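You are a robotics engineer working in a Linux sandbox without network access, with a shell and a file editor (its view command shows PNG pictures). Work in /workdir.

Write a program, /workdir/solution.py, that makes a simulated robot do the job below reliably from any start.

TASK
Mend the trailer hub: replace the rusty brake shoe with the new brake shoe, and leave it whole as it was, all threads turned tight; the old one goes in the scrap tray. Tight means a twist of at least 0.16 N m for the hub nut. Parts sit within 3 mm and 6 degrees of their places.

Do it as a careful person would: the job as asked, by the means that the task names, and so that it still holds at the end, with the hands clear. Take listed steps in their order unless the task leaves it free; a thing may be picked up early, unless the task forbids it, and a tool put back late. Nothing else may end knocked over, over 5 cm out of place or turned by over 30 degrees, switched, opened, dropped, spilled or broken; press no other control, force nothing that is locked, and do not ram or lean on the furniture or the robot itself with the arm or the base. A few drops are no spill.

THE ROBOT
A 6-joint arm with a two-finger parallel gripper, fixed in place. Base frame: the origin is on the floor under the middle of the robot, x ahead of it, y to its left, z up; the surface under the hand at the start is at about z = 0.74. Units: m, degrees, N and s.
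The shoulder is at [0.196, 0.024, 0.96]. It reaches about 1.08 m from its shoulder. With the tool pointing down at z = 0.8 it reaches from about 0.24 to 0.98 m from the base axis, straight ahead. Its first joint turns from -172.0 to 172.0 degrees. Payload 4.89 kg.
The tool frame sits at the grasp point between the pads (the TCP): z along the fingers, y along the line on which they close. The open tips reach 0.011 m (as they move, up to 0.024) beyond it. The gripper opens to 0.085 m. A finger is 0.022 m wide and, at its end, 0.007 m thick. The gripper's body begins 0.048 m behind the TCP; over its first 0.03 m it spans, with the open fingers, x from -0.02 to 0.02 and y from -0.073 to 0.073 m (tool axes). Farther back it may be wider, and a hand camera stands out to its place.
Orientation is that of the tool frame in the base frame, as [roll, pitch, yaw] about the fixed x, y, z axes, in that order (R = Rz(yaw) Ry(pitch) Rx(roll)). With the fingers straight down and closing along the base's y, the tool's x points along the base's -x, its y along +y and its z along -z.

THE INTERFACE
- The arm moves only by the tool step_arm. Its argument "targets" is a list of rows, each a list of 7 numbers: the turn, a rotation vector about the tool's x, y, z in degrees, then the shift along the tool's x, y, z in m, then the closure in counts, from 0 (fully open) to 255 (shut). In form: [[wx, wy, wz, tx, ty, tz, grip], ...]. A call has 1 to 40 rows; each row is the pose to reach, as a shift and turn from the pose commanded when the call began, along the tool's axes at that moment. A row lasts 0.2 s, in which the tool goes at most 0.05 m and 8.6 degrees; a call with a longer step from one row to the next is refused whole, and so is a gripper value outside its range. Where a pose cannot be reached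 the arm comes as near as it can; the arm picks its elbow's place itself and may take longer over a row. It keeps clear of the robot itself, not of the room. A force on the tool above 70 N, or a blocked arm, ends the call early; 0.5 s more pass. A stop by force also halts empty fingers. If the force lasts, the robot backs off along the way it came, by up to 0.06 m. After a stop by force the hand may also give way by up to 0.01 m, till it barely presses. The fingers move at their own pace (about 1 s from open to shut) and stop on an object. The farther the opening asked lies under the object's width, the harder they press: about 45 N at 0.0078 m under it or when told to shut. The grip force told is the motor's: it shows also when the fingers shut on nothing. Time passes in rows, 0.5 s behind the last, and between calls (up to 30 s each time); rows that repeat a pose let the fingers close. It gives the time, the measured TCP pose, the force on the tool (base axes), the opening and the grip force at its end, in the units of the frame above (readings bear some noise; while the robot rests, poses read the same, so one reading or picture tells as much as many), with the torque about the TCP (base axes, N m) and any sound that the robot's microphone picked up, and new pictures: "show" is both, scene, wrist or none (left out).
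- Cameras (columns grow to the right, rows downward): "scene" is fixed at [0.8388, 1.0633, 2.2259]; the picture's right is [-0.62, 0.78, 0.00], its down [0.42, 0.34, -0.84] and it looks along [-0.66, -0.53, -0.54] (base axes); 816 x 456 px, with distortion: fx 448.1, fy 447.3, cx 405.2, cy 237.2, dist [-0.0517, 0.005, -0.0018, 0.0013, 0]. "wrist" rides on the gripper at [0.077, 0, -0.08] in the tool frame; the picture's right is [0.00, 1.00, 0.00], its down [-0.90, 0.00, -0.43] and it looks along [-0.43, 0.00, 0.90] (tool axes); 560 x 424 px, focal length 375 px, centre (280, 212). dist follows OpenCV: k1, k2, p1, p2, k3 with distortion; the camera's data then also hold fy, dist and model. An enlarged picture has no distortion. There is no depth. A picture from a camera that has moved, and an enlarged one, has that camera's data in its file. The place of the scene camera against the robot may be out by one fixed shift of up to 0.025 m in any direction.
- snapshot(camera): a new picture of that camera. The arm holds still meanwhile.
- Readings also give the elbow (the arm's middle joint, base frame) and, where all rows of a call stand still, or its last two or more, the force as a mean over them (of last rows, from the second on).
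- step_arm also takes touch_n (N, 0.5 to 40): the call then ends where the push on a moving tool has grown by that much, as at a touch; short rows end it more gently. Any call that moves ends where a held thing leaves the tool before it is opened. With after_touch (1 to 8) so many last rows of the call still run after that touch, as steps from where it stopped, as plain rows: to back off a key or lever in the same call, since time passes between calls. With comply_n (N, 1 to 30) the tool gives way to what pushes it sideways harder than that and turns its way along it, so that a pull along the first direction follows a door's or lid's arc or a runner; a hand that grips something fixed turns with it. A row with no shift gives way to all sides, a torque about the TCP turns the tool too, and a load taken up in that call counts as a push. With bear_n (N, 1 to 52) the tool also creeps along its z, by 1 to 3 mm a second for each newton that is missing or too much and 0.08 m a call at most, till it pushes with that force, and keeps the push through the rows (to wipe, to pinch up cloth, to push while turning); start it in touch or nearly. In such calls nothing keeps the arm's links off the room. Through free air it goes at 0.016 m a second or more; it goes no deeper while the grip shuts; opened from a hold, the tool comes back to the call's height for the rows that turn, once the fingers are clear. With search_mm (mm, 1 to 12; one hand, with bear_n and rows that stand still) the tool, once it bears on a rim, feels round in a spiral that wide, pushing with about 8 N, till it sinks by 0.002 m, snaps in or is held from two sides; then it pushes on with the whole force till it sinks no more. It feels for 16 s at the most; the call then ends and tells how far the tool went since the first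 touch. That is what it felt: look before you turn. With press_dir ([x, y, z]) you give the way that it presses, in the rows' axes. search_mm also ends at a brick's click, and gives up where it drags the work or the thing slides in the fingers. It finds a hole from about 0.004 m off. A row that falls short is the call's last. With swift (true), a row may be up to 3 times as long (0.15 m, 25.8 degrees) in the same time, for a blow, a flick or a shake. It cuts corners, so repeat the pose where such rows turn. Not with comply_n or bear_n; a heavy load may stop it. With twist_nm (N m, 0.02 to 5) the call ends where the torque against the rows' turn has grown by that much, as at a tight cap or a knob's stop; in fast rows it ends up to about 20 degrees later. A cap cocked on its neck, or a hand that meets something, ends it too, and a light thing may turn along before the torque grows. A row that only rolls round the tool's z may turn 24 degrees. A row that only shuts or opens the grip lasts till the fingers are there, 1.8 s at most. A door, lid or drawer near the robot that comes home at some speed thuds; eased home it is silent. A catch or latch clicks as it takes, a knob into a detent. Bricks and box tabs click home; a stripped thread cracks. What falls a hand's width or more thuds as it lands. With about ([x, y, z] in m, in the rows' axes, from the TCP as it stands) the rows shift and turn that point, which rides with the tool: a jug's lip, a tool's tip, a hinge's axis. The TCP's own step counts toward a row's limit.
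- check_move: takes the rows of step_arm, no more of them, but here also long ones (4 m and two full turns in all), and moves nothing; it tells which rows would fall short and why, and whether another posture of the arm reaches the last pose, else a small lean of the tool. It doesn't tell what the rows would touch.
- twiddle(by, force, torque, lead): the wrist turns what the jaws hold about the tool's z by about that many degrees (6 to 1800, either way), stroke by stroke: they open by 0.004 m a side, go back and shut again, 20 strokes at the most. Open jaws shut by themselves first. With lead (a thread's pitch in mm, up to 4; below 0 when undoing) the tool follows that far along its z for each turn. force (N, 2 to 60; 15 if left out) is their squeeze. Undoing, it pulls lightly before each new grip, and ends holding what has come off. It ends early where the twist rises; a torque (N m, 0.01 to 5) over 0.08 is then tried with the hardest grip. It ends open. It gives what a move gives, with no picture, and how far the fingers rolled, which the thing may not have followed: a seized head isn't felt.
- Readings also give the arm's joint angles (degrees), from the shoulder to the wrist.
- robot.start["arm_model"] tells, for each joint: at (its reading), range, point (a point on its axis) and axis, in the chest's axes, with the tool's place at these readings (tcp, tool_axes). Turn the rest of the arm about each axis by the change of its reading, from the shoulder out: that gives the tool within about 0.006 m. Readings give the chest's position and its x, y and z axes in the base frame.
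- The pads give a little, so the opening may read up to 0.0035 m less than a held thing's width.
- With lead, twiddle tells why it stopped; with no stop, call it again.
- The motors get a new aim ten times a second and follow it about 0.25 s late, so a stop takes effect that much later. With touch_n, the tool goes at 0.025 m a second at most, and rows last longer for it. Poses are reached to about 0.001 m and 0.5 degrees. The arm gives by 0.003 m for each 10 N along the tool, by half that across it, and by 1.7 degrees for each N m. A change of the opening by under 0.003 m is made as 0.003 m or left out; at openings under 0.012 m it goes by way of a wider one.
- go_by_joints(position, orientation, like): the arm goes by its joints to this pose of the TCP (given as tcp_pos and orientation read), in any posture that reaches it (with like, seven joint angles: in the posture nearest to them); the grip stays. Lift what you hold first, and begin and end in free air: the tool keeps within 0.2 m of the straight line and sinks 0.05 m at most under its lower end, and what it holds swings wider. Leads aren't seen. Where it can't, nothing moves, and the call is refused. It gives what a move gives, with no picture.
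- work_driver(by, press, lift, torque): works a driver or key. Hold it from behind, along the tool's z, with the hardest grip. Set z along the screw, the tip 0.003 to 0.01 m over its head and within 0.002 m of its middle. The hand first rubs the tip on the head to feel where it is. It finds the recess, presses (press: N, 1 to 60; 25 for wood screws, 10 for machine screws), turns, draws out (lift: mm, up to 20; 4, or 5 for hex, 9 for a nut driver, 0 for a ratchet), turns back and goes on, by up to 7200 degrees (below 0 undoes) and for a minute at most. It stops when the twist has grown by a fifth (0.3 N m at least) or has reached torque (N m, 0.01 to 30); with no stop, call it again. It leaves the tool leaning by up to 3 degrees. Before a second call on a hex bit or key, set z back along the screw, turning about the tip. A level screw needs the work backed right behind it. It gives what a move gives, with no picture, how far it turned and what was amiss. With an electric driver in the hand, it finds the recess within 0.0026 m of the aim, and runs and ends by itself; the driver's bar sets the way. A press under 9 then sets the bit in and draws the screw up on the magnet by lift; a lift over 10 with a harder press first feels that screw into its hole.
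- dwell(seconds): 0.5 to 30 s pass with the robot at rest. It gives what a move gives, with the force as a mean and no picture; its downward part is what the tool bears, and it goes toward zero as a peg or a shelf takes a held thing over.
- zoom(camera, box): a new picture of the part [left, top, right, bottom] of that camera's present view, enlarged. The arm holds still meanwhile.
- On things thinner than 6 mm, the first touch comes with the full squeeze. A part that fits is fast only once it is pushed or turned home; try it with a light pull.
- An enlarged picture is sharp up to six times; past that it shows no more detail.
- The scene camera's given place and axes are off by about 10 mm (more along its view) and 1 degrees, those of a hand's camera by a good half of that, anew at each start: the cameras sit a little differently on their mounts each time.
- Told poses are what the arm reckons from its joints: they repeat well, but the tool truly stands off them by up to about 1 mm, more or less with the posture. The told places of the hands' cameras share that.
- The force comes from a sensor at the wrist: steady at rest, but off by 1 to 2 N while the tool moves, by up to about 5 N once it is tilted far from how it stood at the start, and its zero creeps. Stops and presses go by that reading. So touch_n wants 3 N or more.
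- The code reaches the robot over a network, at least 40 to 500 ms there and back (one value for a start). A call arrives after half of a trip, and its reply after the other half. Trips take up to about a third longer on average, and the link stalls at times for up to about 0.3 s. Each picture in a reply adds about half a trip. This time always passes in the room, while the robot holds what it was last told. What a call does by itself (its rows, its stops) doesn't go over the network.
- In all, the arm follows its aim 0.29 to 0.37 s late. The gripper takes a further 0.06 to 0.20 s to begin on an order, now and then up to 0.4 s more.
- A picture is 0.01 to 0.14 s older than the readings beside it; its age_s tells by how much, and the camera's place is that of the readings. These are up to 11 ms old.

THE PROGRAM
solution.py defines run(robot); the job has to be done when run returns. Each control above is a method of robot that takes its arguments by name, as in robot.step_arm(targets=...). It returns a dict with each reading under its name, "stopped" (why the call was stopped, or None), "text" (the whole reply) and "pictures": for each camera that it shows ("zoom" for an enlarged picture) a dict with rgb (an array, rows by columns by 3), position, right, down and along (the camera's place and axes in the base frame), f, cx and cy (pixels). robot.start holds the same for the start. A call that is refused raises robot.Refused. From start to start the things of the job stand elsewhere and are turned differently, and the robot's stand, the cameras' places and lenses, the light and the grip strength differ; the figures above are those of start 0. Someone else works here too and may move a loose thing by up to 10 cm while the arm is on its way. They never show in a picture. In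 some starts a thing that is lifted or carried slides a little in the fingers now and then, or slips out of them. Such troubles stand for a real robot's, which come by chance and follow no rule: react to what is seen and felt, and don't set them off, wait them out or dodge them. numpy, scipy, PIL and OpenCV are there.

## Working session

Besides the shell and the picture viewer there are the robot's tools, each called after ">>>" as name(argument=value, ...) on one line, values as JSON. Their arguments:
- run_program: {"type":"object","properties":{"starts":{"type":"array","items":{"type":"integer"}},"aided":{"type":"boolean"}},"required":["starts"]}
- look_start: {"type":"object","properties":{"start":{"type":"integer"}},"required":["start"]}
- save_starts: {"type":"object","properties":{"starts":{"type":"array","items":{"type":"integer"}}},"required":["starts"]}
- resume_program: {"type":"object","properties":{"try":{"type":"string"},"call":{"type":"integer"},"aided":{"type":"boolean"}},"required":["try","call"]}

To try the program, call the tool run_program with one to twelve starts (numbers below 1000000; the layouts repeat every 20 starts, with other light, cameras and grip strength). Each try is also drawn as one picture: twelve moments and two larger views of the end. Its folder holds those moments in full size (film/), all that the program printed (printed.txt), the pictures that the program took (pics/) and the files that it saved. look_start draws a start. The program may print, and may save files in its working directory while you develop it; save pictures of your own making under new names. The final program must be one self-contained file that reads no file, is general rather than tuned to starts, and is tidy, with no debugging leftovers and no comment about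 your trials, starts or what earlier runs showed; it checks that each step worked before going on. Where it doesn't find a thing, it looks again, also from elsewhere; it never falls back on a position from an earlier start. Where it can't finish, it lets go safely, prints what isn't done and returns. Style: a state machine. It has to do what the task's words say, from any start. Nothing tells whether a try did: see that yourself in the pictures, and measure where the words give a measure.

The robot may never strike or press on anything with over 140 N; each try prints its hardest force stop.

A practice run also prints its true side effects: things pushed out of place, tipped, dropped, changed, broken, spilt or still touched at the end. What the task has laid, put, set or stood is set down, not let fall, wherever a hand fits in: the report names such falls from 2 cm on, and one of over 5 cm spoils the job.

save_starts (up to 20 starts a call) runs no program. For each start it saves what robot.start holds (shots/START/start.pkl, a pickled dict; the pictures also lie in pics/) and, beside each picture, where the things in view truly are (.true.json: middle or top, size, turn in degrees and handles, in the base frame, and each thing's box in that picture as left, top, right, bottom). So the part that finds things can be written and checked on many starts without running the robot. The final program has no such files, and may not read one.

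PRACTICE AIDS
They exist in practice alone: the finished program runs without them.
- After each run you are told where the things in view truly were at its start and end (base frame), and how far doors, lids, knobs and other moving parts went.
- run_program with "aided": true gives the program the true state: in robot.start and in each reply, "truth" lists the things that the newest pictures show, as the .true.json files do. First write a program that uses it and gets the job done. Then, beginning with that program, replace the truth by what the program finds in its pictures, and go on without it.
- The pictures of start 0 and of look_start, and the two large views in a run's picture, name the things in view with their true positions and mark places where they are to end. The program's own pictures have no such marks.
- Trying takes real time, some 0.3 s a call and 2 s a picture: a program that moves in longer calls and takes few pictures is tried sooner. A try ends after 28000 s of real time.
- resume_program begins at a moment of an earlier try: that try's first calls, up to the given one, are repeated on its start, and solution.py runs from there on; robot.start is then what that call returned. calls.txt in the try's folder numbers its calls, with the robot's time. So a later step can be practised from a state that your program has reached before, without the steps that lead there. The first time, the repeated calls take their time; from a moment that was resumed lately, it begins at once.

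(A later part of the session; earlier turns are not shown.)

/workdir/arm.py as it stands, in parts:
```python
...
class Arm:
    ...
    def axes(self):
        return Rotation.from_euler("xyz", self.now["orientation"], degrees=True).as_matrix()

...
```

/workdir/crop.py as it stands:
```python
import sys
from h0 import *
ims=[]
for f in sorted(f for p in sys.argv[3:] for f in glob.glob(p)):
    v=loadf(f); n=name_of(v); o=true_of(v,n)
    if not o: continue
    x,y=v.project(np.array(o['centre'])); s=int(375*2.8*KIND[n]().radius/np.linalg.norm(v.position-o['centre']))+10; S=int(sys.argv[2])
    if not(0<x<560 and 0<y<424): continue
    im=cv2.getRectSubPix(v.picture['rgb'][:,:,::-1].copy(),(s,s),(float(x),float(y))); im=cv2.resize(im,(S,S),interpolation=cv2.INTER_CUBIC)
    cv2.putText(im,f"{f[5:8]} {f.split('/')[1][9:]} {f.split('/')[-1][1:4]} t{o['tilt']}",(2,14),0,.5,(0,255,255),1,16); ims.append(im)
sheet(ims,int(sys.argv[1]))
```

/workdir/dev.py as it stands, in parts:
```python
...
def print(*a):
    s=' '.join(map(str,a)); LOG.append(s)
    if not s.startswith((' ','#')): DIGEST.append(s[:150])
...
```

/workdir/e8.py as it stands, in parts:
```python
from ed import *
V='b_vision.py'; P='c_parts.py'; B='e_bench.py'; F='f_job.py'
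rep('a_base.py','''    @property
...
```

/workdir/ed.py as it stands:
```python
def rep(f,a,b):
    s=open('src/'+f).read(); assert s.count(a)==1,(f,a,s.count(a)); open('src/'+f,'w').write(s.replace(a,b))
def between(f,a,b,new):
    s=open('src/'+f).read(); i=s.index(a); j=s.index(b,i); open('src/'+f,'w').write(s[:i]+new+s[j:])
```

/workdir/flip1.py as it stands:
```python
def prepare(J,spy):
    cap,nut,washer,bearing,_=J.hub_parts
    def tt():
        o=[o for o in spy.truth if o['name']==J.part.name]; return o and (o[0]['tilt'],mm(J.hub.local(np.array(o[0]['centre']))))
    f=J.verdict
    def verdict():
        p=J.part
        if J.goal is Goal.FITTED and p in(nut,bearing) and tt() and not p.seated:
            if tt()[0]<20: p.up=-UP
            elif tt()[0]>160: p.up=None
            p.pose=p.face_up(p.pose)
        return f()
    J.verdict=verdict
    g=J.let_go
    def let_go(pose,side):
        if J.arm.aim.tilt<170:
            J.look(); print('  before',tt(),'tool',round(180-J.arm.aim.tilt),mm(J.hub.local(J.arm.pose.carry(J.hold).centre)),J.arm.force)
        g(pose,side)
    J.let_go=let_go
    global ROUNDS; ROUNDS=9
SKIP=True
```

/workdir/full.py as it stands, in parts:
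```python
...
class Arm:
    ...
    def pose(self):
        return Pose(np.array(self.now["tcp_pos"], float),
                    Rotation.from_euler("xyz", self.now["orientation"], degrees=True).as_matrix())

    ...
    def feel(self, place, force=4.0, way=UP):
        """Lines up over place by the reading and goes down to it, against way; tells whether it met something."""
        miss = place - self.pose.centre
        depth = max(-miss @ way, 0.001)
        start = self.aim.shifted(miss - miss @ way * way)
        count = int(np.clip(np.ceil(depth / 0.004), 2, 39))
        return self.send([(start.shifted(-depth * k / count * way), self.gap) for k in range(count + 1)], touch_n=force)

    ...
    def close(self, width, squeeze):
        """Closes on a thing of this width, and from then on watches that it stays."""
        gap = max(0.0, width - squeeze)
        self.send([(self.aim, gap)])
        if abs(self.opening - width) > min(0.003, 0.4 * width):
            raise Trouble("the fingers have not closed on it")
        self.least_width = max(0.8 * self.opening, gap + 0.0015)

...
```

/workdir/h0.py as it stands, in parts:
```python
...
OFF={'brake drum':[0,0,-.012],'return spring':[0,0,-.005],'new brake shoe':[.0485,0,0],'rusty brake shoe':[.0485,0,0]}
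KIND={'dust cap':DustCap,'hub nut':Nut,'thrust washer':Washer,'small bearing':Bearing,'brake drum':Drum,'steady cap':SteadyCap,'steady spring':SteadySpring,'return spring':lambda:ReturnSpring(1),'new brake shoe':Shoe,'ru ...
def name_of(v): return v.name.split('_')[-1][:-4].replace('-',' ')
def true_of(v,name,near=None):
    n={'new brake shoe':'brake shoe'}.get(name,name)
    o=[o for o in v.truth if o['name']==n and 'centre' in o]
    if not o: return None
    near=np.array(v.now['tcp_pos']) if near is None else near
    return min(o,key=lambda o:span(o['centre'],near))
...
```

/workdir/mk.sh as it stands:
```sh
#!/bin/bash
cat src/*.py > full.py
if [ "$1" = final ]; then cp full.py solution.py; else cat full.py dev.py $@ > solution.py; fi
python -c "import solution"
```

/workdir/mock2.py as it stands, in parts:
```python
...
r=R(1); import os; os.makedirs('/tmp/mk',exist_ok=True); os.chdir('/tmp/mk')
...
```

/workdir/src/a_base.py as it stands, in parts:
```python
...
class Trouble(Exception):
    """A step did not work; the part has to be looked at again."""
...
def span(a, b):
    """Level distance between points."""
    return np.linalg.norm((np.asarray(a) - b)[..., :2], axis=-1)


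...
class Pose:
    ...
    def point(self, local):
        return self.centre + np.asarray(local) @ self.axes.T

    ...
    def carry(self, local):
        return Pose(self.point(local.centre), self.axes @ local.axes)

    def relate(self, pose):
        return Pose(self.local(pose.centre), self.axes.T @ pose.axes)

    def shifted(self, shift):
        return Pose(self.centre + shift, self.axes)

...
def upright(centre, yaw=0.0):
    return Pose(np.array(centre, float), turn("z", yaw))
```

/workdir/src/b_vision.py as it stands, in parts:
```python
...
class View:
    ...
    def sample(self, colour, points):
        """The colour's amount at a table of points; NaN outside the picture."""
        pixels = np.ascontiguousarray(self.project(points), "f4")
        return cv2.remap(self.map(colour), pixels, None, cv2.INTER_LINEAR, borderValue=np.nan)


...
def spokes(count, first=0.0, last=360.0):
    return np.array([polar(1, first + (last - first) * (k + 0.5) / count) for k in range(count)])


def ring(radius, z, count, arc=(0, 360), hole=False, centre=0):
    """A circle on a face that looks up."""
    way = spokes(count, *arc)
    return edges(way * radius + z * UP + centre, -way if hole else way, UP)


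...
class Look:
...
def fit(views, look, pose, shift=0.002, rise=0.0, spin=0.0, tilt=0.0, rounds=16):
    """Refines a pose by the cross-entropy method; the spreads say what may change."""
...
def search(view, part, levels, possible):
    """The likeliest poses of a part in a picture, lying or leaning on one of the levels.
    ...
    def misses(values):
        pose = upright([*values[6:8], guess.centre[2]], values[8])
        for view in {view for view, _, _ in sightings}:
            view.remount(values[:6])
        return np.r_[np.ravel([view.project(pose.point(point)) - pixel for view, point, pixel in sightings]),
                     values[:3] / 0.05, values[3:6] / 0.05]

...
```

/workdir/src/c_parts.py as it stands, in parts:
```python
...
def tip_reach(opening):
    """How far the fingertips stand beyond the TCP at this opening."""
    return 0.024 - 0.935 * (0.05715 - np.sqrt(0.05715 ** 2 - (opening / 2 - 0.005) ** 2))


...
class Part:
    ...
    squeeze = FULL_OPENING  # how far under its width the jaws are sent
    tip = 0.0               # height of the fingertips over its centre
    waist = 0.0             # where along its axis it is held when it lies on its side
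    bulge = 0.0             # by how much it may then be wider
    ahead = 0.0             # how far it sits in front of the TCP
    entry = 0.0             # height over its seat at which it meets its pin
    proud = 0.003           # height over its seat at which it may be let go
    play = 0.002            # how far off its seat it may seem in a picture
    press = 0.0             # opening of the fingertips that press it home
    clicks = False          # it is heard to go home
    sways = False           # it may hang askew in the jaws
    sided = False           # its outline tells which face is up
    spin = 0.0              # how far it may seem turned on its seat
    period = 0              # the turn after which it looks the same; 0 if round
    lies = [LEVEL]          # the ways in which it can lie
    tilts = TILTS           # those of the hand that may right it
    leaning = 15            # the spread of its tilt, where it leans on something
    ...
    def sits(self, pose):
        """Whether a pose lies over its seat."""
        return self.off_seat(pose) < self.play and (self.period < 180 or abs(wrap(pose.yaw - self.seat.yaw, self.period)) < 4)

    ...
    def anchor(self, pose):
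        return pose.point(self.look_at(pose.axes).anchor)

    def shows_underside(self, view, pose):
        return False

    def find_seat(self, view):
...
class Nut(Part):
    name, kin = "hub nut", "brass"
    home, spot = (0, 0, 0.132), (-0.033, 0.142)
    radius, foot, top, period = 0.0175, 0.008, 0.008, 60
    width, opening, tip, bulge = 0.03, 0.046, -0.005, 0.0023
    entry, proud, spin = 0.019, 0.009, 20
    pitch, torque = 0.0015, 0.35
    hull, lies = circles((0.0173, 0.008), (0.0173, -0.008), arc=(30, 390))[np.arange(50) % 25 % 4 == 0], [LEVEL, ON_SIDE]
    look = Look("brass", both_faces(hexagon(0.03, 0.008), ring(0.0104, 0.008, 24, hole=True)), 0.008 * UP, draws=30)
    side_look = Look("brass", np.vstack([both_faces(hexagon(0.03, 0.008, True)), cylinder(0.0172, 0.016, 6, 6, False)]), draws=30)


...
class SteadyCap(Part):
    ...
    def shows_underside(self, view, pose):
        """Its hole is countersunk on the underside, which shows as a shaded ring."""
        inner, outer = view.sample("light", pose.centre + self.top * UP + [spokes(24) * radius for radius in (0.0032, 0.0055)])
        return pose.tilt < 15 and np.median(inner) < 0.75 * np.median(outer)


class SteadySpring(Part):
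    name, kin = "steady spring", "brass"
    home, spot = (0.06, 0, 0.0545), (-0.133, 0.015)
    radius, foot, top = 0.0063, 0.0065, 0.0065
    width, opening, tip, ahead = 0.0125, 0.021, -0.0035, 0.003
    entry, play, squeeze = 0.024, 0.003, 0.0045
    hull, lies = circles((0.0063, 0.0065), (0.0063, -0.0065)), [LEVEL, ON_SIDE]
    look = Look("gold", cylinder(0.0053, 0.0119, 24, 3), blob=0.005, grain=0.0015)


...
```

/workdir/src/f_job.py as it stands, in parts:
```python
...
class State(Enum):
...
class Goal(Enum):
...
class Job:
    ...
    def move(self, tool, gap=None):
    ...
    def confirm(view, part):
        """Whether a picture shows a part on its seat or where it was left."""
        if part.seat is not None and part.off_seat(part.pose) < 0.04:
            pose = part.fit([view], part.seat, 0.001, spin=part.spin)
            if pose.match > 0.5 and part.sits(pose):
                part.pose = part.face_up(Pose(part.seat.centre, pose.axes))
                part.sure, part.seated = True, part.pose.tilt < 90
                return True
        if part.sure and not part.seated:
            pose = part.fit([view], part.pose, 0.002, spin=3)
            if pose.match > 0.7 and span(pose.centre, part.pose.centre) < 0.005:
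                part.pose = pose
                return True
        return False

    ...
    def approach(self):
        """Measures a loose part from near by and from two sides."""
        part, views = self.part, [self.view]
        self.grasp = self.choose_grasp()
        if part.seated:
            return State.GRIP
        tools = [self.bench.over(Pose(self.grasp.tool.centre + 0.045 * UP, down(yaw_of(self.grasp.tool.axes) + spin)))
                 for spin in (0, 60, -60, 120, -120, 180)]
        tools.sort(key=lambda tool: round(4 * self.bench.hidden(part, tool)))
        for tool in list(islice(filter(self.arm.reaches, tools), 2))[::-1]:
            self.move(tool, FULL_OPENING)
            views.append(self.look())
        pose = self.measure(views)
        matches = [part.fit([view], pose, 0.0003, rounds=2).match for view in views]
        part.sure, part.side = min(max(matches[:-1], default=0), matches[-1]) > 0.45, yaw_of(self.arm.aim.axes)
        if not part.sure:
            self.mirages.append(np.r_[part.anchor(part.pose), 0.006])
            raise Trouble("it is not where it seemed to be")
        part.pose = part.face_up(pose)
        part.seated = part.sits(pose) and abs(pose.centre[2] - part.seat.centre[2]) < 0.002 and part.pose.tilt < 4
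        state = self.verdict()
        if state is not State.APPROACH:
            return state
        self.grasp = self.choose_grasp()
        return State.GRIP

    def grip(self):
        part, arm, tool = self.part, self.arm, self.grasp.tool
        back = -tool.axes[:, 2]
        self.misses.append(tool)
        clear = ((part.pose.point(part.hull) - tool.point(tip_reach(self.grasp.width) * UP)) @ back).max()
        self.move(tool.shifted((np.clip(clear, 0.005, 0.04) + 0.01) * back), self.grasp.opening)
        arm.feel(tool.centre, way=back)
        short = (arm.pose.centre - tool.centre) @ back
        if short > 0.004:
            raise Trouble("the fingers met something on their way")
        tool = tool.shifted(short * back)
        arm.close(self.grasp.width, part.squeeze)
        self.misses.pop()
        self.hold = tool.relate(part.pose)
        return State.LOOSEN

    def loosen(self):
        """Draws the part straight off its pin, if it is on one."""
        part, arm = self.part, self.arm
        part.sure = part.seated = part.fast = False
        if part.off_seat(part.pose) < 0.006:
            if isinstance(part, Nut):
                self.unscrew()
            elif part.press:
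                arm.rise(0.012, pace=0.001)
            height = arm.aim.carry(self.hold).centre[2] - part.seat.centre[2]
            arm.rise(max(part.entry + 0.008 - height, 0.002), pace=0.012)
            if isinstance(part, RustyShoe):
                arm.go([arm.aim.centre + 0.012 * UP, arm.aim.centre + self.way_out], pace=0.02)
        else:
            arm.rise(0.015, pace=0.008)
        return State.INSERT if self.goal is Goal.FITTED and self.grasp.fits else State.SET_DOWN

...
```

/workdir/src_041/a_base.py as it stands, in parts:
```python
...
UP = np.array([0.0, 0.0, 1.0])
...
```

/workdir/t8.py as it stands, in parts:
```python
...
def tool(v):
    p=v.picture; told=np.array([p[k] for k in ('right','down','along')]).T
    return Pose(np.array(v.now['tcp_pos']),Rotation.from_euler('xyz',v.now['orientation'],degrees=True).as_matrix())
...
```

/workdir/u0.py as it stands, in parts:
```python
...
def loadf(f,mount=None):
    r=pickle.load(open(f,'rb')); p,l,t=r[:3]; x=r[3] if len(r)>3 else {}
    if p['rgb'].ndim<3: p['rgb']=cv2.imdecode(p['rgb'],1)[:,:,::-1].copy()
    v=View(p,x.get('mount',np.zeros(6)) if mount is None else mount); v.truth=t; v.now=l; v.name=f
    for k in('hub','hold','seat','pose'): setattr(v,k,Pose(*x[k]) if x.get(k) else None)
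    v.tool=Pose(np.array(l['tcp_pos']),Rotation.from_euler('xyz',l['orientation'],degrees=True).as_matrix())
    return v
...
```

```bash
cd /workdir && export OMP_NUM_THREADS=1 && cat > x4.py <<'E'
from h0 import *
import collections
R=collections.defaultdict(list)
for f in sorted(glob.glob('runs/03[5-9]*/v*steady-cap.pkl')+glob.glob('runs/04*/v*steady-cap.pkl')):
    v=loadf(f); p=SteadyCap(); o=true_of(v,'steady cap',v.pose.centre if 'INSERT' not in f else None)
    if not o or 10<o['tilt']<170: continue
    P=p.fit([v],upright(o['centre']),.001)
    a=v.sample("light", P.centre + p.top * UP + [spokes(24) * r for r in (0.0032, 0.0055)])
    R[f.split('_')[-2],o['tilt']>90,bool(span(o['centre'],v.seat.centre)<.004)].append(round(float(np.median(a[0])/np.median(a[1])),2))
for k in sorted(R): print(k,sorted(R[k]))
N=collections.defaultdict(list)
for f in sorted(glob.glob('runs/035*/v*hub-nut.pkl')+glob.glob('runs/04[134]*/v*hub-nut.pkl')):
    v=loadf(f); p=Nut(); o=true_of(v,'hub nut')
    if 'LOCATE' in f and span(v.tool.centre,v.seat.centre)<.04:
        P=p.fit([v],v.seat,.001,spin=20); N['seat',bool(o) and bool(np.linalg.norm(o['centre']-v.seat.centre)<.004)].append(round(float(P.match),2))
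    elif 'INSERT' in f: N['held'].append(round(float(p.fit([v],v.tool.carry(v.hold),.001).match),2))
for k in N: print(k,sorted(N[k]))
E
python x4.py
```

```text
('APPROACH', False, False) [0.97, 0.97, 0.97, 0.98, 0.98, 0.98, 0.99, 0.99, 0.99, 0.99, 0.99, 0.99, 0.99, 0.99, 0.99, 0.99, 1.0, 1.0, 1.0, 1.0, 1.0, 1.0, 1.0, 1.01, 1.01, 1.02, 1.04, 1.04]
('APPROACH', True, False) [0.46, 0.46]
('INSERT', False, True) [0.99, 1.0, 1.01, 1.02, 1.02, 1.03, 1.03, 1.03, 1.03, 1.05, 1.05]
('INSERT', True, True) [0.37, 0.37, 0.39, 0.4, 0.4, 0.44, 0.44]
('LOCATE', False, False) [0.93, 0.94, 0.94, 0.94, 0.95, 0.95, 0.95, 0.95, 0.95, 0.95, 0.96, 0.96, 0.96, 0.96, 0.96, 0.96, 0.97, 0.97, 0.97, 0.97, 0.97, 0.98, 0.98, 0.98, 0.99, 0.99, 0.99, 1.0, 1.01, nan]
('LOCATE', False, True) [0.94, 0.94, 0.94, 0.97, 0.97, 0.97, 0.97, 0.97, 0.97, 0.97, 0.97, 0.97, 0.97, 0.97, 0.98, 0.98, 0.98, 0.98, 0.99, 0.99, 0.99, 0.99, 0.99, 1.0, 1.0, 1.0, 1.0, 1.01, 1.01]
('LOCATE', True, False) [0.5]
('LOCATE', True, True) [0.46, 0.47, 0.47, 0.47, 0.48, 0.48, 0.51, 0.51]
('seat', True) [0.97, 0.97, 0.97, 0.98, 0.98, 0.98, 0.98, 0.98, 1.0, 1.0, 1.0, 1.0, 1.0, 1.0, 1.0, 1.0, 1.0, 1.0, 1.0, 1.0, 1.0, 1.0, 1.0, 1.0, 1.0, 1.0, 1.0]
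held [0.95, 0.98, 0.98, 1.0, 1.0, 1.0, 1.0, 1.0, 1.0, 1.0, 1.0, 1.0, 1.0]
('seat', False) [0.25, 0.3, 0.33, 0.35, 0.35, 0.37, 0.37, 0.38, 0.38, 0.42, 0.42, 0.43, 0.43, 0.43, 0.45, 0.47, 0.48, 0.48, 0.48, 0.53, 0.53, 0.55, 0.58]
```

```bash
cd /workdir && cat > e9.py <<'E'
from ed import *
V='b_vision.py'; P='c_parts.py'; B='e_bench.py'; F='f_job.py'
rep(P,'''    def shows_underside(self, view, pose):
        return False
''','''    def note_face(self, view, pose):
        """Notes whether it lies upside down, if a picture can tell."""
''')
between(P,'    def shows_underside(self, view, pose):','\n\nclass SteadySpring','''    def note_face(self, view, pose):
        """Its hole is countersunk on the underside, which shows as a shaded ring."""
        if abs(pose.axes[2, 2]) > 0.96:
            rings = pose.centre + self.top * UP + [spokes(24) * radius for radius in (0.0032, 0.0055)]
            inner, outer = np.median(view.sample("light", rings), axis=1)
            self.up = -UP if inner < 0.72 * outer else None
''')
rep(P,'''    press = 0.0   ''','''    least_match = 0.5       # how much of it must show there
    press = 0.0   ''')
rep(P,'    entry, proud, spin = 0.019, 0.009, 20','    entry, proud, spin, least_match = 0.019, 0.009, 20, 0.75')
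rep(F,'''            if pose.match > 0.5 and part.sits(pose):
''','''            if pose.match > part.least_match and part.sits(pose):
                part.note_face(view, pose)
''')
rep(F,'''            self.mirages.append(np.r_[part.anchor(part.pose), 0.006])
            raise Trouble("it is not where it seemed to be")
''','''            self.distrust()
            raise Trouble("it is not where it seemed to be")
        part.note_face(views[-1], pose)
''')
between(F,'    def grip(self):','    def loosen(self):','''    def distrust(self):
        """Leaves the place where the part seemed to be out of the next search."""
        self.part.sure = False
        self.mirages.append(np.r_[self.part.anchor(self.part.pose), 0.006])

    def grip(self):
        part, arm, tool = self.part, self.arm, self.grasp.tool
        back = -tool.axes[:, 2]
        clear = ((part.pose.point(part.hull) - tool.point(tip_reach(self.grasp.width) * UP)) @ back).max()
        try:
            self.move(tool.shifted((np.clip(clear, 0.005, 0.04) + 0.01) * back), self.grasp.opening)
            arm.feel(tool.centre, way=back)
            short = (arm.pose.centre - tool.centre) @ back
            if short > 0.004:
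                raise Trouble("the fingers met something on their way")
            arm.close(self.grasp.width, part.squeeze)
        except Trouble:
            self.misses.append(tool)
            if len(self.misses) % 3 == 0 and not part.seated and part.pose.match < 0.85:
                self.distrust()
            raise
        self.hold = tool.shifted(short * back).relate(part.pose)
        return State.LOOSEN

''')
E
python e9.py; sed -i 's/p in(nut,bearing)/p is nut/' flip1.py; sed -i 's/    global ROUNDS; ROUNDS=9/    global ROUNDS; ROUNDS=8; J.plan=J.plan[:8]/' flip1.py; ./ck.sh 043_start101 05 flip1.py
```

```text
runs/043_start101/ck05_128.ck
```

>>> resume_program(try="043_start101", call=128, aided=true)

```text
start 101: the program ran to its end; ended at 523 s after 125 calls; force stops 0; side effects: none; picture: runs/047_start101/film.png
truly, at the start (base frame, m): brake shoe middle [0.726, -0.084, 0.761], turned -101.0 degrees; brake drum middle [0.665, -0.283, 0.815], turned -135.0 degrees; dust cap middle [0.665, -0.283, 0.87], turned -135.0 degrees; shoe scrap top [0.849, 0.007, 0.749], turned -135.0 degrees; stub axle stand middle [0.665, -0.283, 0.816], turned -135.0 degrees; brake pan middle [0.651, -0.268, 0.746], turned -135.0 degrees
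truly, at the end (base frame, m): brake shoe middle [0.726, -0.084, 0.761], turned -101.0 degrees; brake drum middle [0.665, -0.283, 0.815], turned -135.0 degrees; small bearing middle [0.665, -0.283, 0.855], turned -135.0 degrees; thrust washer middle [0.665, -0.283, 0.866], turned -138.0 degrees; hub nut middle [0.665, -0.283, 0.877], turned 163.0 degrees; dust cap middle [0.41, -0.375, 0.769], turned -135.0 degrees; shoe scrap top [0.849, 0.007, 0.749], turned -135.0 degrees; stub axle stand middle [0.665, -0.283, 0.816], turned -135.0 degrees; brake pan middle [0.651, -0.268, 0.746], turned -135.0 degrees; brake leaflet middle [0.896, -0.46, 0.873], turned -139.0 degrees; scrap tray middle [0.849, 0.007, 0.76], turned -135.0 degrees
The hub has its new shoe and is whole again; the rusty shoe is in the scrap tray.
END t 522.7 calls 125
```

```bash
cd /workdir && python lg.py '047*' 7; python crop.py 7 200 'runs/047*/v*hub-nut*'
```

```text
== 047_start101 END t 522.7 calls 125
#7 fit the hub nut t=272 call=52
  LOCATE v10 1.00/.95d.5t0 (-33 142 8) tilt 180 err(-0 0 0) tt 0
  APPROACH v11 S[1.00/.95] S[1.00/.81] S[1.00/.95] (-33 142 8) tilt 180 err(-0 0 0) tt 0
  GRIP w=.0301 yaw 90 lean 30 cost 3.0 fits False
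  before (100, '(61 139 24)') tool 66 (60 140 25) [-.5 -.8 -.7]
  SET_DOWN v13 (116 140 48)
  LOCATE v14 .47/.14d6.4t0 S[.94/.42] (59 132 15) tilt 93 err(0 1 -0) tt 90
  APPROACH v15 S[.94/.42] S[.94/.68] S[.90/.42] (59 132 15) tilt 90 err(-0 0 0) tt 90
  GRIP w=.0346 yaw -174 lean 20 cost 2.0 fits False
  before (136, '(-139 20 16)') tool 66 (-140 20 16) [-1.   2.2  .8]
  SET_DOWN v17 (-194 19 39)
  LOCATE v18 1.00/.96d9.0t0 S[1.00/.96] (-149 20 8) tilt 2 err(1 0 0) tt 180
  GRIP w=.0301 yaw 150 lean 0 cost .0 fits True
   1x in (-0.2 -0.1 6.6) [-0.2  0.2  1.8]
  INSERT v21 1.00/.77d.8t0 (0 0 157)
      [119] twiddle []  F [-.5, .3, -.3] w .0451 at (-0 -0 153)
      [120] twiddle [] the twist at the wrist rose to the torque asked for F [-.1, .5, -.2] w .0454 at (0 0 153)
  TIGHTEN fast True
  LOCATE v22 1.00/.69d.4t0 seated err(-0 0 0) tt 180
```

View /workdir/m.png

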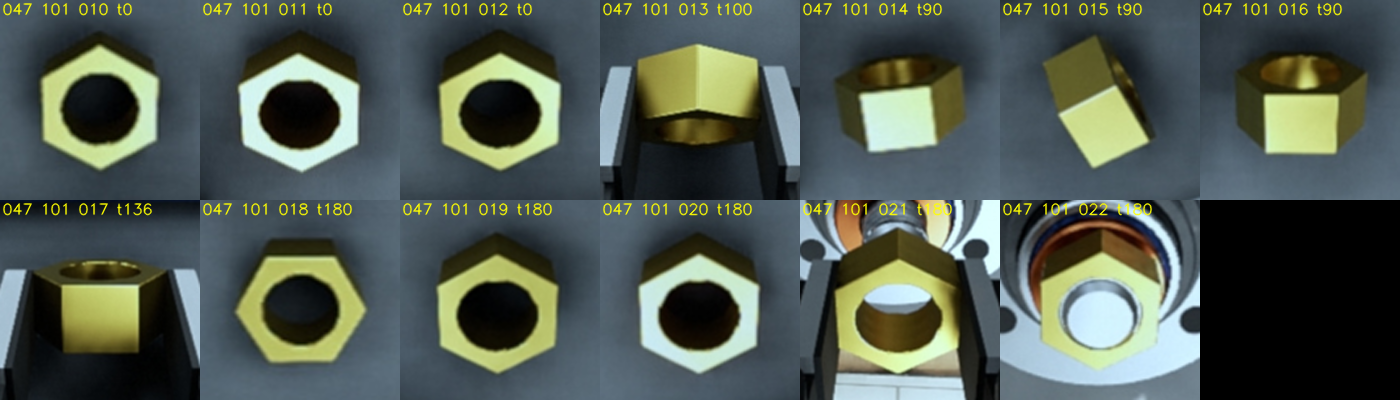

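```bash
cd /workdir && cat > drop1.py <<'E'
SKIP=True
def DROP(J,r):
    if r.random()>(.9 if isinstance(J.part,Shoe) else .35): return None
    return r.uniform(.03,.45 if isinstance(J.part,(Shoe,ReturnSpring,Drum,DustCap)) else .2 if J.part.ahead else .28)
def prepare(J,spy):
    cap=J.brake_parts[0]; spy.flip=spy.rng.random()<.4
    f=SteadyCap.note_face
    def note_face(s,view,pose):
        f(s,view,pose)
        if spy.flip and J.goal is Goal.FITTED and abs(pose.axes[2,2])>.96:
            if s.up is None: s.up=-UP
            else: spy.flip=False; print('FLIPPED')
    SteadyCap.note_face=note_face
E
./mk.sh drop1.py && python mock2.py | tail -3
```

```text
DROP small bearing at (-54 50 176)
The hub has its new shoe and is whole again; the rusty shoe is in the scrap tray.
END t 746.104509803928 calls 486
```

>>> run_program(starts=[161,164,167,170,173], aided=true)

```text
start 161: the program ran to its end; ended at 3305 s after 1400 calls; force stops 1, the hardest at 70 N; side effects: none; picture: runs/048_start161/film.png
truly, at the start (base frame, m): brake shoe middle [0.726, -0.084, 0.761], turned -101.0 degrees; brake drum middle [0.665, -0.283, 0.815], turned -135.0 degrees; dust cap middle [0.665, -0.283, 0.87], turned -135.0 degrees; shoe scrap top [0.849, 0.007, 0.749], turned -135.0 degrees
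truly, at the end (base frame, m): brake drum middle [0.665, -0.283, 0.817], turned -134.0 degrees; small bearing middle [0.665, -0.283, 0.861], turned -74.0 degrees; thrust washer middle [0.588, -0.16, 0.748], turned -135.0 degrees; hub nut middle [0.549, -0.37, 0.753], turned 106.0 degrees; dust cap middle [0.411, -0.375, 0.769], turned -134.0 degrees; rusty brake shoe middle [0.84, 0.007, 0.765], turned -134.0 degrees; shoe scrap top [0.849, 0.007, 0.749], turned -135.0 degrees; stub axle stand middle [0.665, -0.283, 0.816], turned -135.0 degrees; brake pan middle [0.651, -0.268, 0.746], turned -135.0 degrees; brake leaflet middle [0.896, -0.46, 0.873], turned -139.0 degrees; scrap tray middle [0.849, 0.007, 0.76], turned -135.0 degrees
Traceback (most recent call last):
  File "solution.py", line 1812, in run
    try: J.run()
         ~~~~~^^
  File "solution.py", line 1201, in run
e 937, in reaches
    return self.can_roll(tool) and self.can_go([tool.centre + height * UP, tool.centre], tool.axes)
                                   ~~~~~~~~~~~^^^^^^^^^^^^^^^^^^^^^^^^^^^^^^^^^^^^^^^^^^^^^^^^^^^^^
  File "solution.py", line 945, in can_go
    return "every row is in reach" in self.robot.check_move(targets=rows)["text"]
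                                      ~~~~~~~~~~~~~~~~~~~~~^^^^^^^^^^^^^^
  File "solution.py", line 1732, in call
    if s.n>CAP or s.k>CAP/5: raise RuntimeError('call cap')
                             ^^^^^^^^^^^^^^^^^^^^^^^^^^^^^^
RuntimeError: call cap

END t 3304.3 calls 1401

start 164: the program ran to its end; ended at 2908 s after 1278 calls; force stops 0; side effects: none; picture: runs/048_start164/film.png
truly, at the start (base frame, m): brake shoe middle [0.758, -0.062, 0.761], turned -135.0 degrees; brake drum middle [0.7, -0.247, 0.815], turned -135.0 degrees; dust cap middle [0.7, -0.247, 0.87], turned -135.0 degrees; shoe scrap top [0.884, 0.043, 0.749], turned -135.0 degrees
truly, at the end (base frame, m): brake drum middle [0.7, -0.247, 0.815], turned -135.0 degrees; small bearing middle [0.701, -0.247, 0.855], turned -118.0 degrees; hub nut middle [0.7, -0.247, 0.877], turned 43.0 degrees; dust cap middle [0.553, -0.273, 0.769], turned 35.0 degrees; rusty brake shoe middle [0.877, 0.042, 0.765], turned -134.0 degrees; shoe scrap top [0.884, 0.043, 0.749], turned -135.0 degrees; stub axle stand middle [0.7, -0.247, 0.816], turned -135.0 degrees; brake pan middle [0.686, -0.233, 0.746], turned -135.0 degrees; brake leaflet middle [0.963, -0.405, 0.873], turned -138.0 degrees
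SKIP fit the dust cap too many attempts
The hub has its new shoe and is whole again; the rusty shoe is in the scrap tray.
END t 2907.7 calls 1278

start 167: the program ran to its end; ended at 1332 s after 548 calls; force stops 2, the hardest at 112 N; side effects: none; picture: runs/048_start167/film.png
truly, at the start (base frame, m): brake shoe middle [0.782, -0.187, 0.761], turned -157.0 degrees; brake drum middle [0.665, -0.353, 0.815], turned -135.0 degrees; dust cap middle [0.665, -0.353, 0.87], turned -135.0 degrees; shoe scrap top [0.849, -0.063, 0.749], turned -135.0 degrees
truly, at the end (base frame, m): brake shoe middle [0.699, -0.319, 0.791], turned 45.0 degrees; return spring middle [0.665, -0.244, 0.758], turned -180.0 degrees; brake shoe middle [0.633, -0.389, 0.791], turned -141.0 degrees; steady spring middle [0.56, -0.437, 0.751], turned -135.0 degrees; return spring middle [0.559, -0.353, 0.764], turned -92.0 degrees; large bearing middle [0.665, -0.353, 0.79], turned -135.0 degrees; spacer tube middle [0.665, -0.353, 0.823], turned -135.0 degrees; brake drum middle [0.513, -0.569, 0.783], turned -135.0 degrees; small bearing middle [0.454, -0.369, 0.752], turned -136.0 degrees; thrust washer middle [0.594, -0.24, 0.748], turned -135.0 degrees; steady cap middle [0.496, -0.394, 0.75], turned 138.0 degrees; hub nut middle [0.54, -0.277, 0.753], turned -15.0 degrees; dust cap middle [0.411, -0.446, 0.769], turned -135.0 degrees; rusty brake shoe middle [0.84, -0.063, 0.765], turned -135.0 degrees; stub axle stand middle [0.665, -0.353, 0.816], turned -135.0 degrees; brake pan middle [0.651, -0.339, 0.746], turned -135.0 degrees
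fit the return spring: the fingers met something on their way
Giving up: too many attempts. Not done: fit the return spring; fit the return spring; fit the steady spring; fit the steady cap; fit the return spring
END t 1331.4 calls 548

start 170: the program ran to its end; ended at 3001 s after 1091 calls; force stops 3, the hardest at 92 N; side effects: none; picture: runs/048_start170/film.png
truly, at the start (base frame, m): brake shoe middle [0.829, -0.133, 0.761], turned -135.0 degrees; brake drum middle [0.771, -0.318, 0.815], turned -135.0 degrees; dust cap middle [0.771, -0.318, 0.87], turned -135.0 degrees; shoe scrap top [0.955, -0.028, 0.749], turned -135.0 degrees
truly, at the end (base frame, m): brake drum middle [0.771, -0.319, 0.815], turned -135.0 degrees; dust cap middle [0.771, -0.319, 0.87], turned -135.0 degrees; rusty brake shoe middle [0.946, -0.028, 0.765], turned -135.0 degrees; shoe scrap top [0.955, -0.028, 0.749], turned -135.0 degrees; stub axle stand middle [0.771, -0.318, 0.816], turned -135.0 degrees; brake pan middle [0.757, -0.304, 0.746], turned -135.0 degrees; brake leaflet middle [0.968, -0.53, 0.873], turned -137.0 degrees; scrap tray middle [0.955, -0.028, 0.76], turned -135.0 degrees
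SKIP fit the return spring too many attempts
The hub has its new shoe and is whole again; the rusty shoe is in the scrap tray.
END t 3001.1 calls 1091

start 173: the program ran to its end; ended at 3410 s after 1347 calls; force stops 0; side effects: none; picture: runs/048_start173/film.png
truly, at the start (base frame, m): brake shoe middle [0.794, -0.239, 0.761], turned -135.0 degrees; brake drum middle [0.736, -0.424, 0.815], turned -135.0 degrees; dust cap middle [0.736, -0.424, 0.87], turned -135.0 degrees; shoe scrap top [0.919, -0.134, 0.749], turned -135.0 degrees
truly, at the end (base frame, m): brake drum middle [0.735, -0.424, 0.815], turned -136.0 degrees; small bearing middle [0.736, -0.424, 0.855], turned -59.0 degrees; hub nut middle [0.736, -0.424, 0.877], turned -16.0 degrees; dust cap middle [0.397, -0.59, 0.774], turned -74.0 degrees; rusty brake shoe middle [0.912, -0.133, 0.765], turned -135.0 degrees; shoe scrap top [0.92, -0.134, 0.749], turned -135.0 degrees; stub axle stand middle [0.736, -0.424, 0.816], turned -135.0 degrees; brake pan middle [0.721, -0.41, 0.746], turned -135.0 degrees; brake leaflet middle [1.026, -0.625, 0.873], turned -134.0 degrees; fuse pan middle [0.87, -0.558, 0.504], turned -135.0 degrees; scrap tray middle [0.92, -0.134, 0.76], turned -135.0 degrees
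Traceback (most recent call last):
  File "solution.py", line 1812, in run
    try: J.run()
         ~~~~~^^
  File "solution.py", line 1201, in run
e 937, in reaches
    return self.can_roll(tool) and self.can_go([tool.centre + height * UP, tool.centre], tool.axes)
                                   ~~~~~~~~~~~^^^^^^^^^^^^^^^^^^^^^^^^^^^^^^^^^^^^^^^^^^^^^^^^^^^^^
  File "solution.py", line 945, in can_go
    return "every row is in reach" in self.robot.check_move(targets=rows)["text"]
                                      ~~~~~~~~~~~~~~~~~~~~~^^^^^^^^^^^^^^
  File "solution.py", line 1732, in call
    if s.n>CAP or s.k>CAP/5: raise RuntimeError('call cap')
                             ^^^^^^^^^^^^^^^^^^^^^^^^^^^^^^
RuntimeError: call cap

END t 3409.8 calls 1348
```

```bash
cd /workdir && python lg.py '048*'
```

```text
== 048_start161 END t 3304.3 calls 1401
 #4 take off the hub nut 180s g2 i0 DROP (-10 44 187); left; mirage
 #6 take off the small bearing 187s g2 i0 DROP (-18 16 194); left
 #10 take off the steady spring 70s g2 i0 DROP (-83 -8 121); left
 #14 scrap the rusty brake shoe 86s g2 i0 DROP (28 143 129); left
 #15 fit the new brake shoe 156s g2 i1 DROP (27 143 129); left
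 #16 fit the return spring 522s g10 i0 DROP (-12 -24 201); left; met; met; met; met; met; met; met; met; met; SKIP fit the return spring too many attempts
 #19 fit the steady cap 357s g9 i1 DROP (-57 0 109); left; left; mirage; met; met; met
 #21 fit the return spring 486s g8 i3 met; met; DROP (-7 78 208); left; noclose
 #22 fit the brake drum 91s g2 i10 DROP (-260 -46 112); left
 #23 fit the small bearing -2490s g12 i60 left; DROP (-19 16 196); left; left; Traceback (most recent call last):; call cap; 
== 048_start164 END t 2907.7 calls 1278
 #3 take off the dust cap 715s g4 i0 DROP (-53 25 214); left; met; mirage; noclose; mirage; mirage; mirage; mirage; noclose; mirage; SKIP take off the dust cap too many attempts
 #4 take off the hub nut 124s g2 i0 DROP (-13 56 176); left
 #5 take off the thrust washer 47s g2 i0 DROP (20 85 156); left
 #16 fit the return spring 450s g9 i1 DROP (-34 -57 200); left; met; met; met; out of reach; met; met
 #19 fit the steady cap 240s g6 i1 DROP (-223 100 155); left; FLIPPED
 #24 fit the thrust washer 137s g6 i1 mirage; met; met; met; met; met
 #26 fit the dust cap 566s g3 i0 mirage; mirage; mirage; mirage; met; mirage; mirage; noclose; mirage; noclose; SKIP fit the dust cap too many attempts
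== 048_start167 END t 1331.4 calls 548
 #5 take off the thrust washer 33s g1 i0 DROP (31 133 99); left
 #6 take off the small bearing 69s g2 i0 DROP (-72 62 158); left
 #12 take off the return spring 110s g2 i0 DROP (-23 -7 201); left
 #14 scrap the rusty brake shoe 125s g3 i0 DROP (-142 46 142); left
 #15 fit the new brake shoe 121s g2 i1 DROP (83 143 120); left
 #16 fit the return spring -800s g11 i0 left; met; the force on the tool passed its limit at 112 N (the readings are from after the stop); the commanded pose is now the measured one; met; met; met; the force on the tool passed its limit at 80 N (the readings are from after the stop); the commanded pose is now the measured one; met; met; met; Giving up: too many attempts. Not done: fit the return spring; fit the return spring; fit 
== 048_start170 END t 3001.1 calls 1091
 #5 take off the thrust washer 56s g2 i0 DROP (21 90 153); left
 #7 take off the brake drum 37s g1 i0 DROP (-216 -37 146); left
 #14 scrap the rusty brake shoe 101s g2 i0 DROP (0 143 129); left
 #15 fit the new brake shoe 111s g2 i1 DROP (-82 143 130); left
 #16 fit the return spring 681s g7 i0 DROP (0 -41 200); left; met; met; met; met; met; the force on the tool passed its limit at 92 N (the readings are from after the stop); the commanded pose is now the measured one; mirage; mirage; mirage; SKIP fit the return spring too many attempts
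 #17 fit the return spring 414s g7 i1 DROP (11 46 201); left; out of reach; noclose; noclose
 #18 fit the steady spring 177s g6 i1 DROP (-79 81 108); left; met; met; met
 #21 fit the return spring 642s g9 i0 met; the force on the tool passed its limit at 70 N (the readings are from after the stop); the commanded pose is now the measured one; met; the force on the tool passed its limit at 70 N (the readings are from after the stop); the commanded pose is now the measured one; met; out of reach; met; met; met; met; SKIP fit the return spring too many attempts
 #22 fit the brake drum 59s g1 i10 
== 048_start173 END t 3409.8 calls 1348
 #3 take off the dust cap 673s g4 i0 DROP (-53 24 214); left; mirage; mirage; met; mirage; mirage; mirage; met; noclose; mirage; SKIP take off the dust cap too many attempts
 #14 scrap the rusty brake shoe 78s g2 i0 DROP (28 143 130); left
 #15 fit the new brake shoe 142s g2 i1 DROP (55 143 130); left
 #16 fit the return spring 878s g3 i0 noclose; mirage; met; met; mirage; mirage; mirage; mirage; mirage; mirage; SKIP fit the return spring too many attempts
 #21 fit the return spring 715s g4 i0 met; mirage; met; mirage; mirage; met; mirage; mirage; mirage; noclose; SKIP fit the return spring too many attempts
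 #23 fit the small bearing 70s g2 i1 DROP (-107 92 125); left
 #26 fit the dust cap -3212s g0 i0 mirage; mirage; mirage; Traceback (most recent call last):; call cap; 
```

```bash
cd /workdir && python lg.py '048*167' 12 16; python lg.py '048*173' 16 | head -24; python lg.py '048*164' 16
```

```text
== 048_start167 END t 1331.4 calls 548
#12 take off the return spring t=436 call=236
  LOCATE v35 .94/.43d1.4t0 seated err(0 0 -0) tt 0
  GRIP w=.046 yaw 90 lean 0 cost .0 fits True
DROP return spring at (-23 -7 201)
  SET_DOWN v36 (-45 28 201)
take off the return spring: it has left the fingers
  LOCATE v36 S[.92/.36] (-3 -49 35) tilt 158 err(14 -6 -24) tt 180
  APPROACH v37 S[.92/.36] S[.97/.40] S[.97/.40] (-12 -37 61) tilt 179 err(-0 -0 2) tt 180
  GRIP w=.0023 yaw -159 lean 0 cost 2.5 fits False
  SET_DOWN v39 (135 171 64)
  LOCATE v39 .80/.28d3.3t112 (90 144 11) tilt 112 err(0 2 -2) tt 157
#16 fit the return spring t=800 call=386
  LOCATE v58 .77/.29d2.2t112 (89 146 11) tilt 112 err(0 2 -2) tt 157
  APPROACH v59 S[.98/.48] S[.97/.49] S[.98/.47] (83 143 19) tilt 155 err(-0 -0 0) tt 157
  GRIP w=.0027 yaw -165 lean 30 cost 5.5 fits False
fit the return spring: it has left the fingers
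  LOCATE v61 S[1.00/.50] (94 146 13) tilt 125 err(-0 -0 1) tt 112
  APPROACH v62 S[1.00/.50] S[.94/.45] S[.98/.47] (95 146 11) tilt 112 err(0 -0 1) tt 112
  GRIP w=.046 yaw -163 lean 10 cost .5 fits False
  SET_DOWN v64 (-117 118 45)
  LOCATE v64 .66/.27d6.7t22 S[.98/.47] (-81 80 26) tilt 122 err(1 -1 2) tt 112
  APPROACH v65 S[.98/.47] S[.98/.46] S[.94/.44] (-81 82 23) tilt 112 err(0 -1 1) tt 112
  GRIP w=.0562 yaw 133 lean 10 cost .5 fits False
fit the return spring: the fingers met something on their way
  LOCATE v67 .97/.46d.1t112 (-81 82 23) tilt 112 err(0 -1 1) tt 112
  APPROACH v68 S[.94/.43] S[.98/.49] S[.98/.50] (-81 82 23) tilt 112 err(0 -1 1) tt 112
      [449] step_arm [] stopped in row 11: the force on the tool passed its limit at 112 N (th F [-1.2, .5, 5.8] w .0566 at (-55 48 85)
  GRIP w=.0566 yaw 133 lean 30 cost 1.5 fits False
fit the return spring: the arm was stopped: stopped in row 11: the force on the tool passed its limit at 112 N (the readings are from after the stop); the commanded pose 
  LOCATE v70 .98/.53d.1t112 (-81 82 23) tilt 112 err(0 -1 1) tt 112
  APPROACH v71 S[.98/.53] S[1.00/.50] S[.98/.52] (-81 82 23) tilt 112 err(0 -1 1) tt 112
  GRIP w=.0562 yaw 133 lean 20 cost 1.0 fits False
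fit the return spring: the fingers met something on their way
  LOCATE v73 .98/.53d.5t112 (-81 81 23) tilt 112 err(1 -1 1) tt 112
  APPROACH v74 S[.98/.52] S[.97/.49] S[.97/.50] (-81 81 23) tilt 112 err(0 -1 1) tt 112
      [476] step_arm []  F [-6.3, 3.7, 3.5] w .0593 at (-57 54 63)
  GRIP w=.0555 yaw -47 lean 30 cost 1.5 fits False
fit the return spring: the fingers met something on their way
  LOCATE v76 .97/.53d.4t112 (-81 81 23) tilt 112 err(1 -0 1) tt 112
  APPROACH v77 S[.97/.53] S[.97/.49] S[.98/.50] (-81 81 23) tilt 112 err(0 -1 1) tt 112
  GRIP w=.0562 yaw 133 lean 10 cost .5 fits False
fit the return spring: the fingers met something on their way
  LOCATE v79 .98/.53d.2t112 (-81 81 23) tilt 112 err(1 -1 1) tt 112
  APPROACH v80 S[.98/.54] S[.97/.49] S[.98/.50] (-81 81 23) tilt 112 err(0 -1 1) tt 112
      [504] step_arm []  F [-12.9, 5.4, 67.0] w .0566 at (-54 49 80)
      [505] step_arm [] stopped in row 2: the force on the tool passed its limit at 80 N (the  F [-8.3, 1.7, 3.5] w .0566 at (-55 50 78)
  GRIP w=.0566 yaw 133 lean 30 cost 1.5 fits False
fit the return spring: the arm was stopped: stopped in row 2: the force on the tool passed its limit at 80 N (the readings are from after the stop); the commanded pose is
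  LOCATE v82 .98/.53d.3t112 (-81 81 23) tilt 112 err(0 -1 1) tt 112
  APPROACH v83 S[.98/.53] S[.97/.50] S[.98/.53] (-81 81 23) tilt 112 err(0 -1 1) tt 112
  GRIP w=.0562 yaw 133 lean 20 cost 1.0 fits False
fit the return spring: the fingers met something on their way
  LOCATE v85 .97/.54d.2t112 (-81 81 23) tilt 112 err(1 -1 1) tt 112
  APPROACH v86 S[.98/.55] S[.97/.46] S[.92/.43] (-81 82 23) tilt 112 err(0 -0 1) tt 112
      [532] step_arm []  F [1.0, .9, 3.1] w .0562 at (-57 54 69)
  GRIP w=.0562 yaw -47 lean 20 cost 1.0 fits False
fit the return spring: the fingers met something on their way
  LOCATE v88 .95/.49d.1t112 (-81 81 23) tilt 112 err(0 -1 1) tt 112
  APPROACH v89 S[.97/.49] S[.94/.44] S[.98/.52] (-81 81 23) tilt 112 err(0 -1 1) tt 112
  GRIP w=.0559 yaw -47 lean 10 cost .5 fits False
fit the return spring: the fingers met something on their way
Giving up: too many attempts. Not done: fit the return spring; fit the return spring; fit the steady spring; fit the steady cap; fit the return spring; fit the return spr
END t 1331.4 calls 548
== 048_start173 END t 3409.8 calls 1348
#16 fit the return spring t=1231 call=544
  LOCATE v109 S[.70/.34] S[.69/.35] S[.78/.33] S[.73/.32] S[.73/.32] S[.64/.27] S[.79/.45] S[.42/.21] S[.86/.27] (-91 34 45) tilt 110 err(-93 -156 29) tt 0
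  APPROACH v118 S[.79/.45] S[.69/.33] S[.61/.30] (-95 27 60) tilt 110 err(-2 -50 38) tt 112
  GRIP w=.0031 yaw -118 lean 0 cost 2.0 fits False
fit the return spring: the fingers have not closed on it
  LOCATE v120 .79/.42d3.1t110 (-97 25 60) tilt 110 err(-1 -53 38) tt 112
  APPROACH v121 S[.64/.33] S[.58/.29] S[.69/.34] (-97 25 60) tilt 110 err(-1 -53 38) tt 112
fit the return spring: it is not where it seemed to be
  LOCATE v123 S[.62/.31] S[.55/.23] S[.83/.43] (-104 36 28) tilt 61 err(-9 -32 14) tt 112
  APPROACH v126 S[.83/.43] S[.70/.31] S[.83/.42] (-72 65 23) tilt 112 err(0 0 0) tt 112
  GRIP w=.0588 yaw -58 lean 10 cost .5 fits False
fit the return spring: the fingers met something on their way
  LOCATE v128 .45/.23d.2t112 S[.94/.33] .50/.21d.3t112 S[.77/.30] .55/.26d.1t112 S[.84/.36] S[.62/.28] .48/.21d.5t112 S[.73/.33] .59/.26d.3t112 S[.92/.30] (-75 64 36) til
  APPROACH v134 S[.92/.30] S[.77/.38] S[.61/.29] (-72 65 23) tilt 112 err(0 0 0) tt 112
  GRIP w=.0593 yaw -58 lean 20 cost 1.0 fits False
fit the return spring: the fingers met something on their way
  LOCATE v136 S[.95/.37] S[.62/.32] S[.81/.37] S[.69/.29] S[.78/.32] S[.70/.31] S[.79/.44] S[.50/.24] S[.88/.26] (-106 25 48) tilt 67 err(-90 -156 38) tt 0
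  APPROACH v145 S[.79/.44] S[.62/.30] S[.81/.39] (-106 25 48) tilt 67 err(-1 -42 32) tt 112
fit the return spring: it is not where it seemed to be
  LOCATE v147 S[.62/.30] S[.62/.29] S[.69/.37] S[.61/.26] S[.67/.36] S[.72/.30] S[.61/.30] S[.44/.20] S[.61/.37] S[.83/.30] (328 170 26) tilt 57 err(119 249 18) tt 0
  APPROACH v157 S[.83/.30] S[.56/.25] S[.56/.24] (328 170 26) tilt 57 no truth
fit the return spring: it is not where it seemed to be
  LOCATE v159 S[.59/.23] S[.72/.25] S[.88/.26] (274 16 7) tilt 39 no truth
== 048_start164 END t 2907.7 calls 1278
#16 fit the return spring t=1218 call=561
  LOCATE v115 .91/.44d.1t0 (-76 -77 2) tilt 0 err(0 0 0) tt 0
  GRIP w=.046 yaw -135 lean 0 cost .0 fits True
DROP return spring at (-34 -57 200)
fit the return spring: it has left the fingers
  LOCATE v118 S[.95/.33] (-31 -57 25) tilt 58 err(11 -1 -28) tt 63
  APPROACH v119 S[.95/.33] S[.94/.44] S[.95/.42] (-38 -49 55) tilt 61 err(0 1 1) tt 63
  GRIP w=.0555 yaw -47 lean 38 cost 1.0 fits False
fit the return spring: the fingers met something on their way
  LOCATE v121 .98/.40d.1t61 (-38 -49 55) tilt 61 err(0 1 1) tt 63
  APPROACH v122 S[.97/.39] S[.95/.46] S[.98/.40] (-38 -49 54) tilt 59 err(0 1 1) tt 63
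  GRIP w=.0559 yaw 133 lean 34 cost .5 fits False
fit the return spring: the fingers met something on their way
  LOCATE v124 .92/.41d.1t59 (-38 -49 54) tilt 59 err(0 1 1) tt 63
  APPROACH v125 S[.95/.41] S[.86/.37] S[.94/.42] (-38 -48 54) tilt 61 err(0 1 1) tt 63
  GRIP w=.0555 yaw -47 lean 34 cost .5 fits False
fit the return spring: the fingers met something on their way
  LOCATE v127 .95/.45d.2t61 (-38 -48 54) tilt 61 err(0 1 1) tt 63
  APPROACH v128 S[.97/.45] S[.84/.32] S[.83/.32] (-38 -49 55) tilt 60 err(0 1 1) tt 63
  GRIP w=.0559 yaw -47 lean 44 cost 1.5 fits False
fit the return spring: the arm was stopped: out of reach
  LOCATE v130 .97/.45d.2t60 (-38 -49 55) tilt 60 err(0 1 1) tt 63
  APPROACH v131 S[.89/.38] S[.91/.42] S[.92/.42] (-38 -48 54) tilt 63 err(-0 1 0) tt 63
  GRIP w=.0555 yaw -47 lean 38 cost 1.0 fits False
fit the return spring: the fingers met something on their way
  LOCATE v133 .98/.48d.1t63 (-38 -48 54) tilt 63 err(-0 1 0) tt 63
  APPROACH v134 S[.98/.48] S[.88/.40] S[.86/.41] (-38 -48 55) tilt 63 err(-0 1 1) tt 63
  GRIP w=.0559 yaw -47 lean 35 cost .5 fits False
fit the return spring: the fingers met something on their way
  LOCATE v136 .95/.46d.0t63 (-38 -48 55) tilt 63 err(-0 1 1) tt 63
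  APPROACH v137 S[.92/.40] S[.91/.40] S[.98/.42] (-38 -49 54) tilt 60 err(0 1 1) tt 63
  GRIP w=.046 yaw 133 lean 43 cost 1.5 fits False
  SET_DOWN v139 (-93 -93 74)
  LOCATE v139 .88/.45d1.3t0 (-76 -77 2) tilt 0 err(1 0 0) tt 0
  GRIP w=.046 yaw -135 lean 0 cost .0 fits True
   1x in (0.7 0.2 -0.0) [-0.4  0.4  0.1]
  INSERT v142 .93/.27d.4t0 .93/.28d.9t1 (0 -43 113)
  LOCATE v143 .94/.40d2.3t0 seated err(-1 -0 0) tt 0
```

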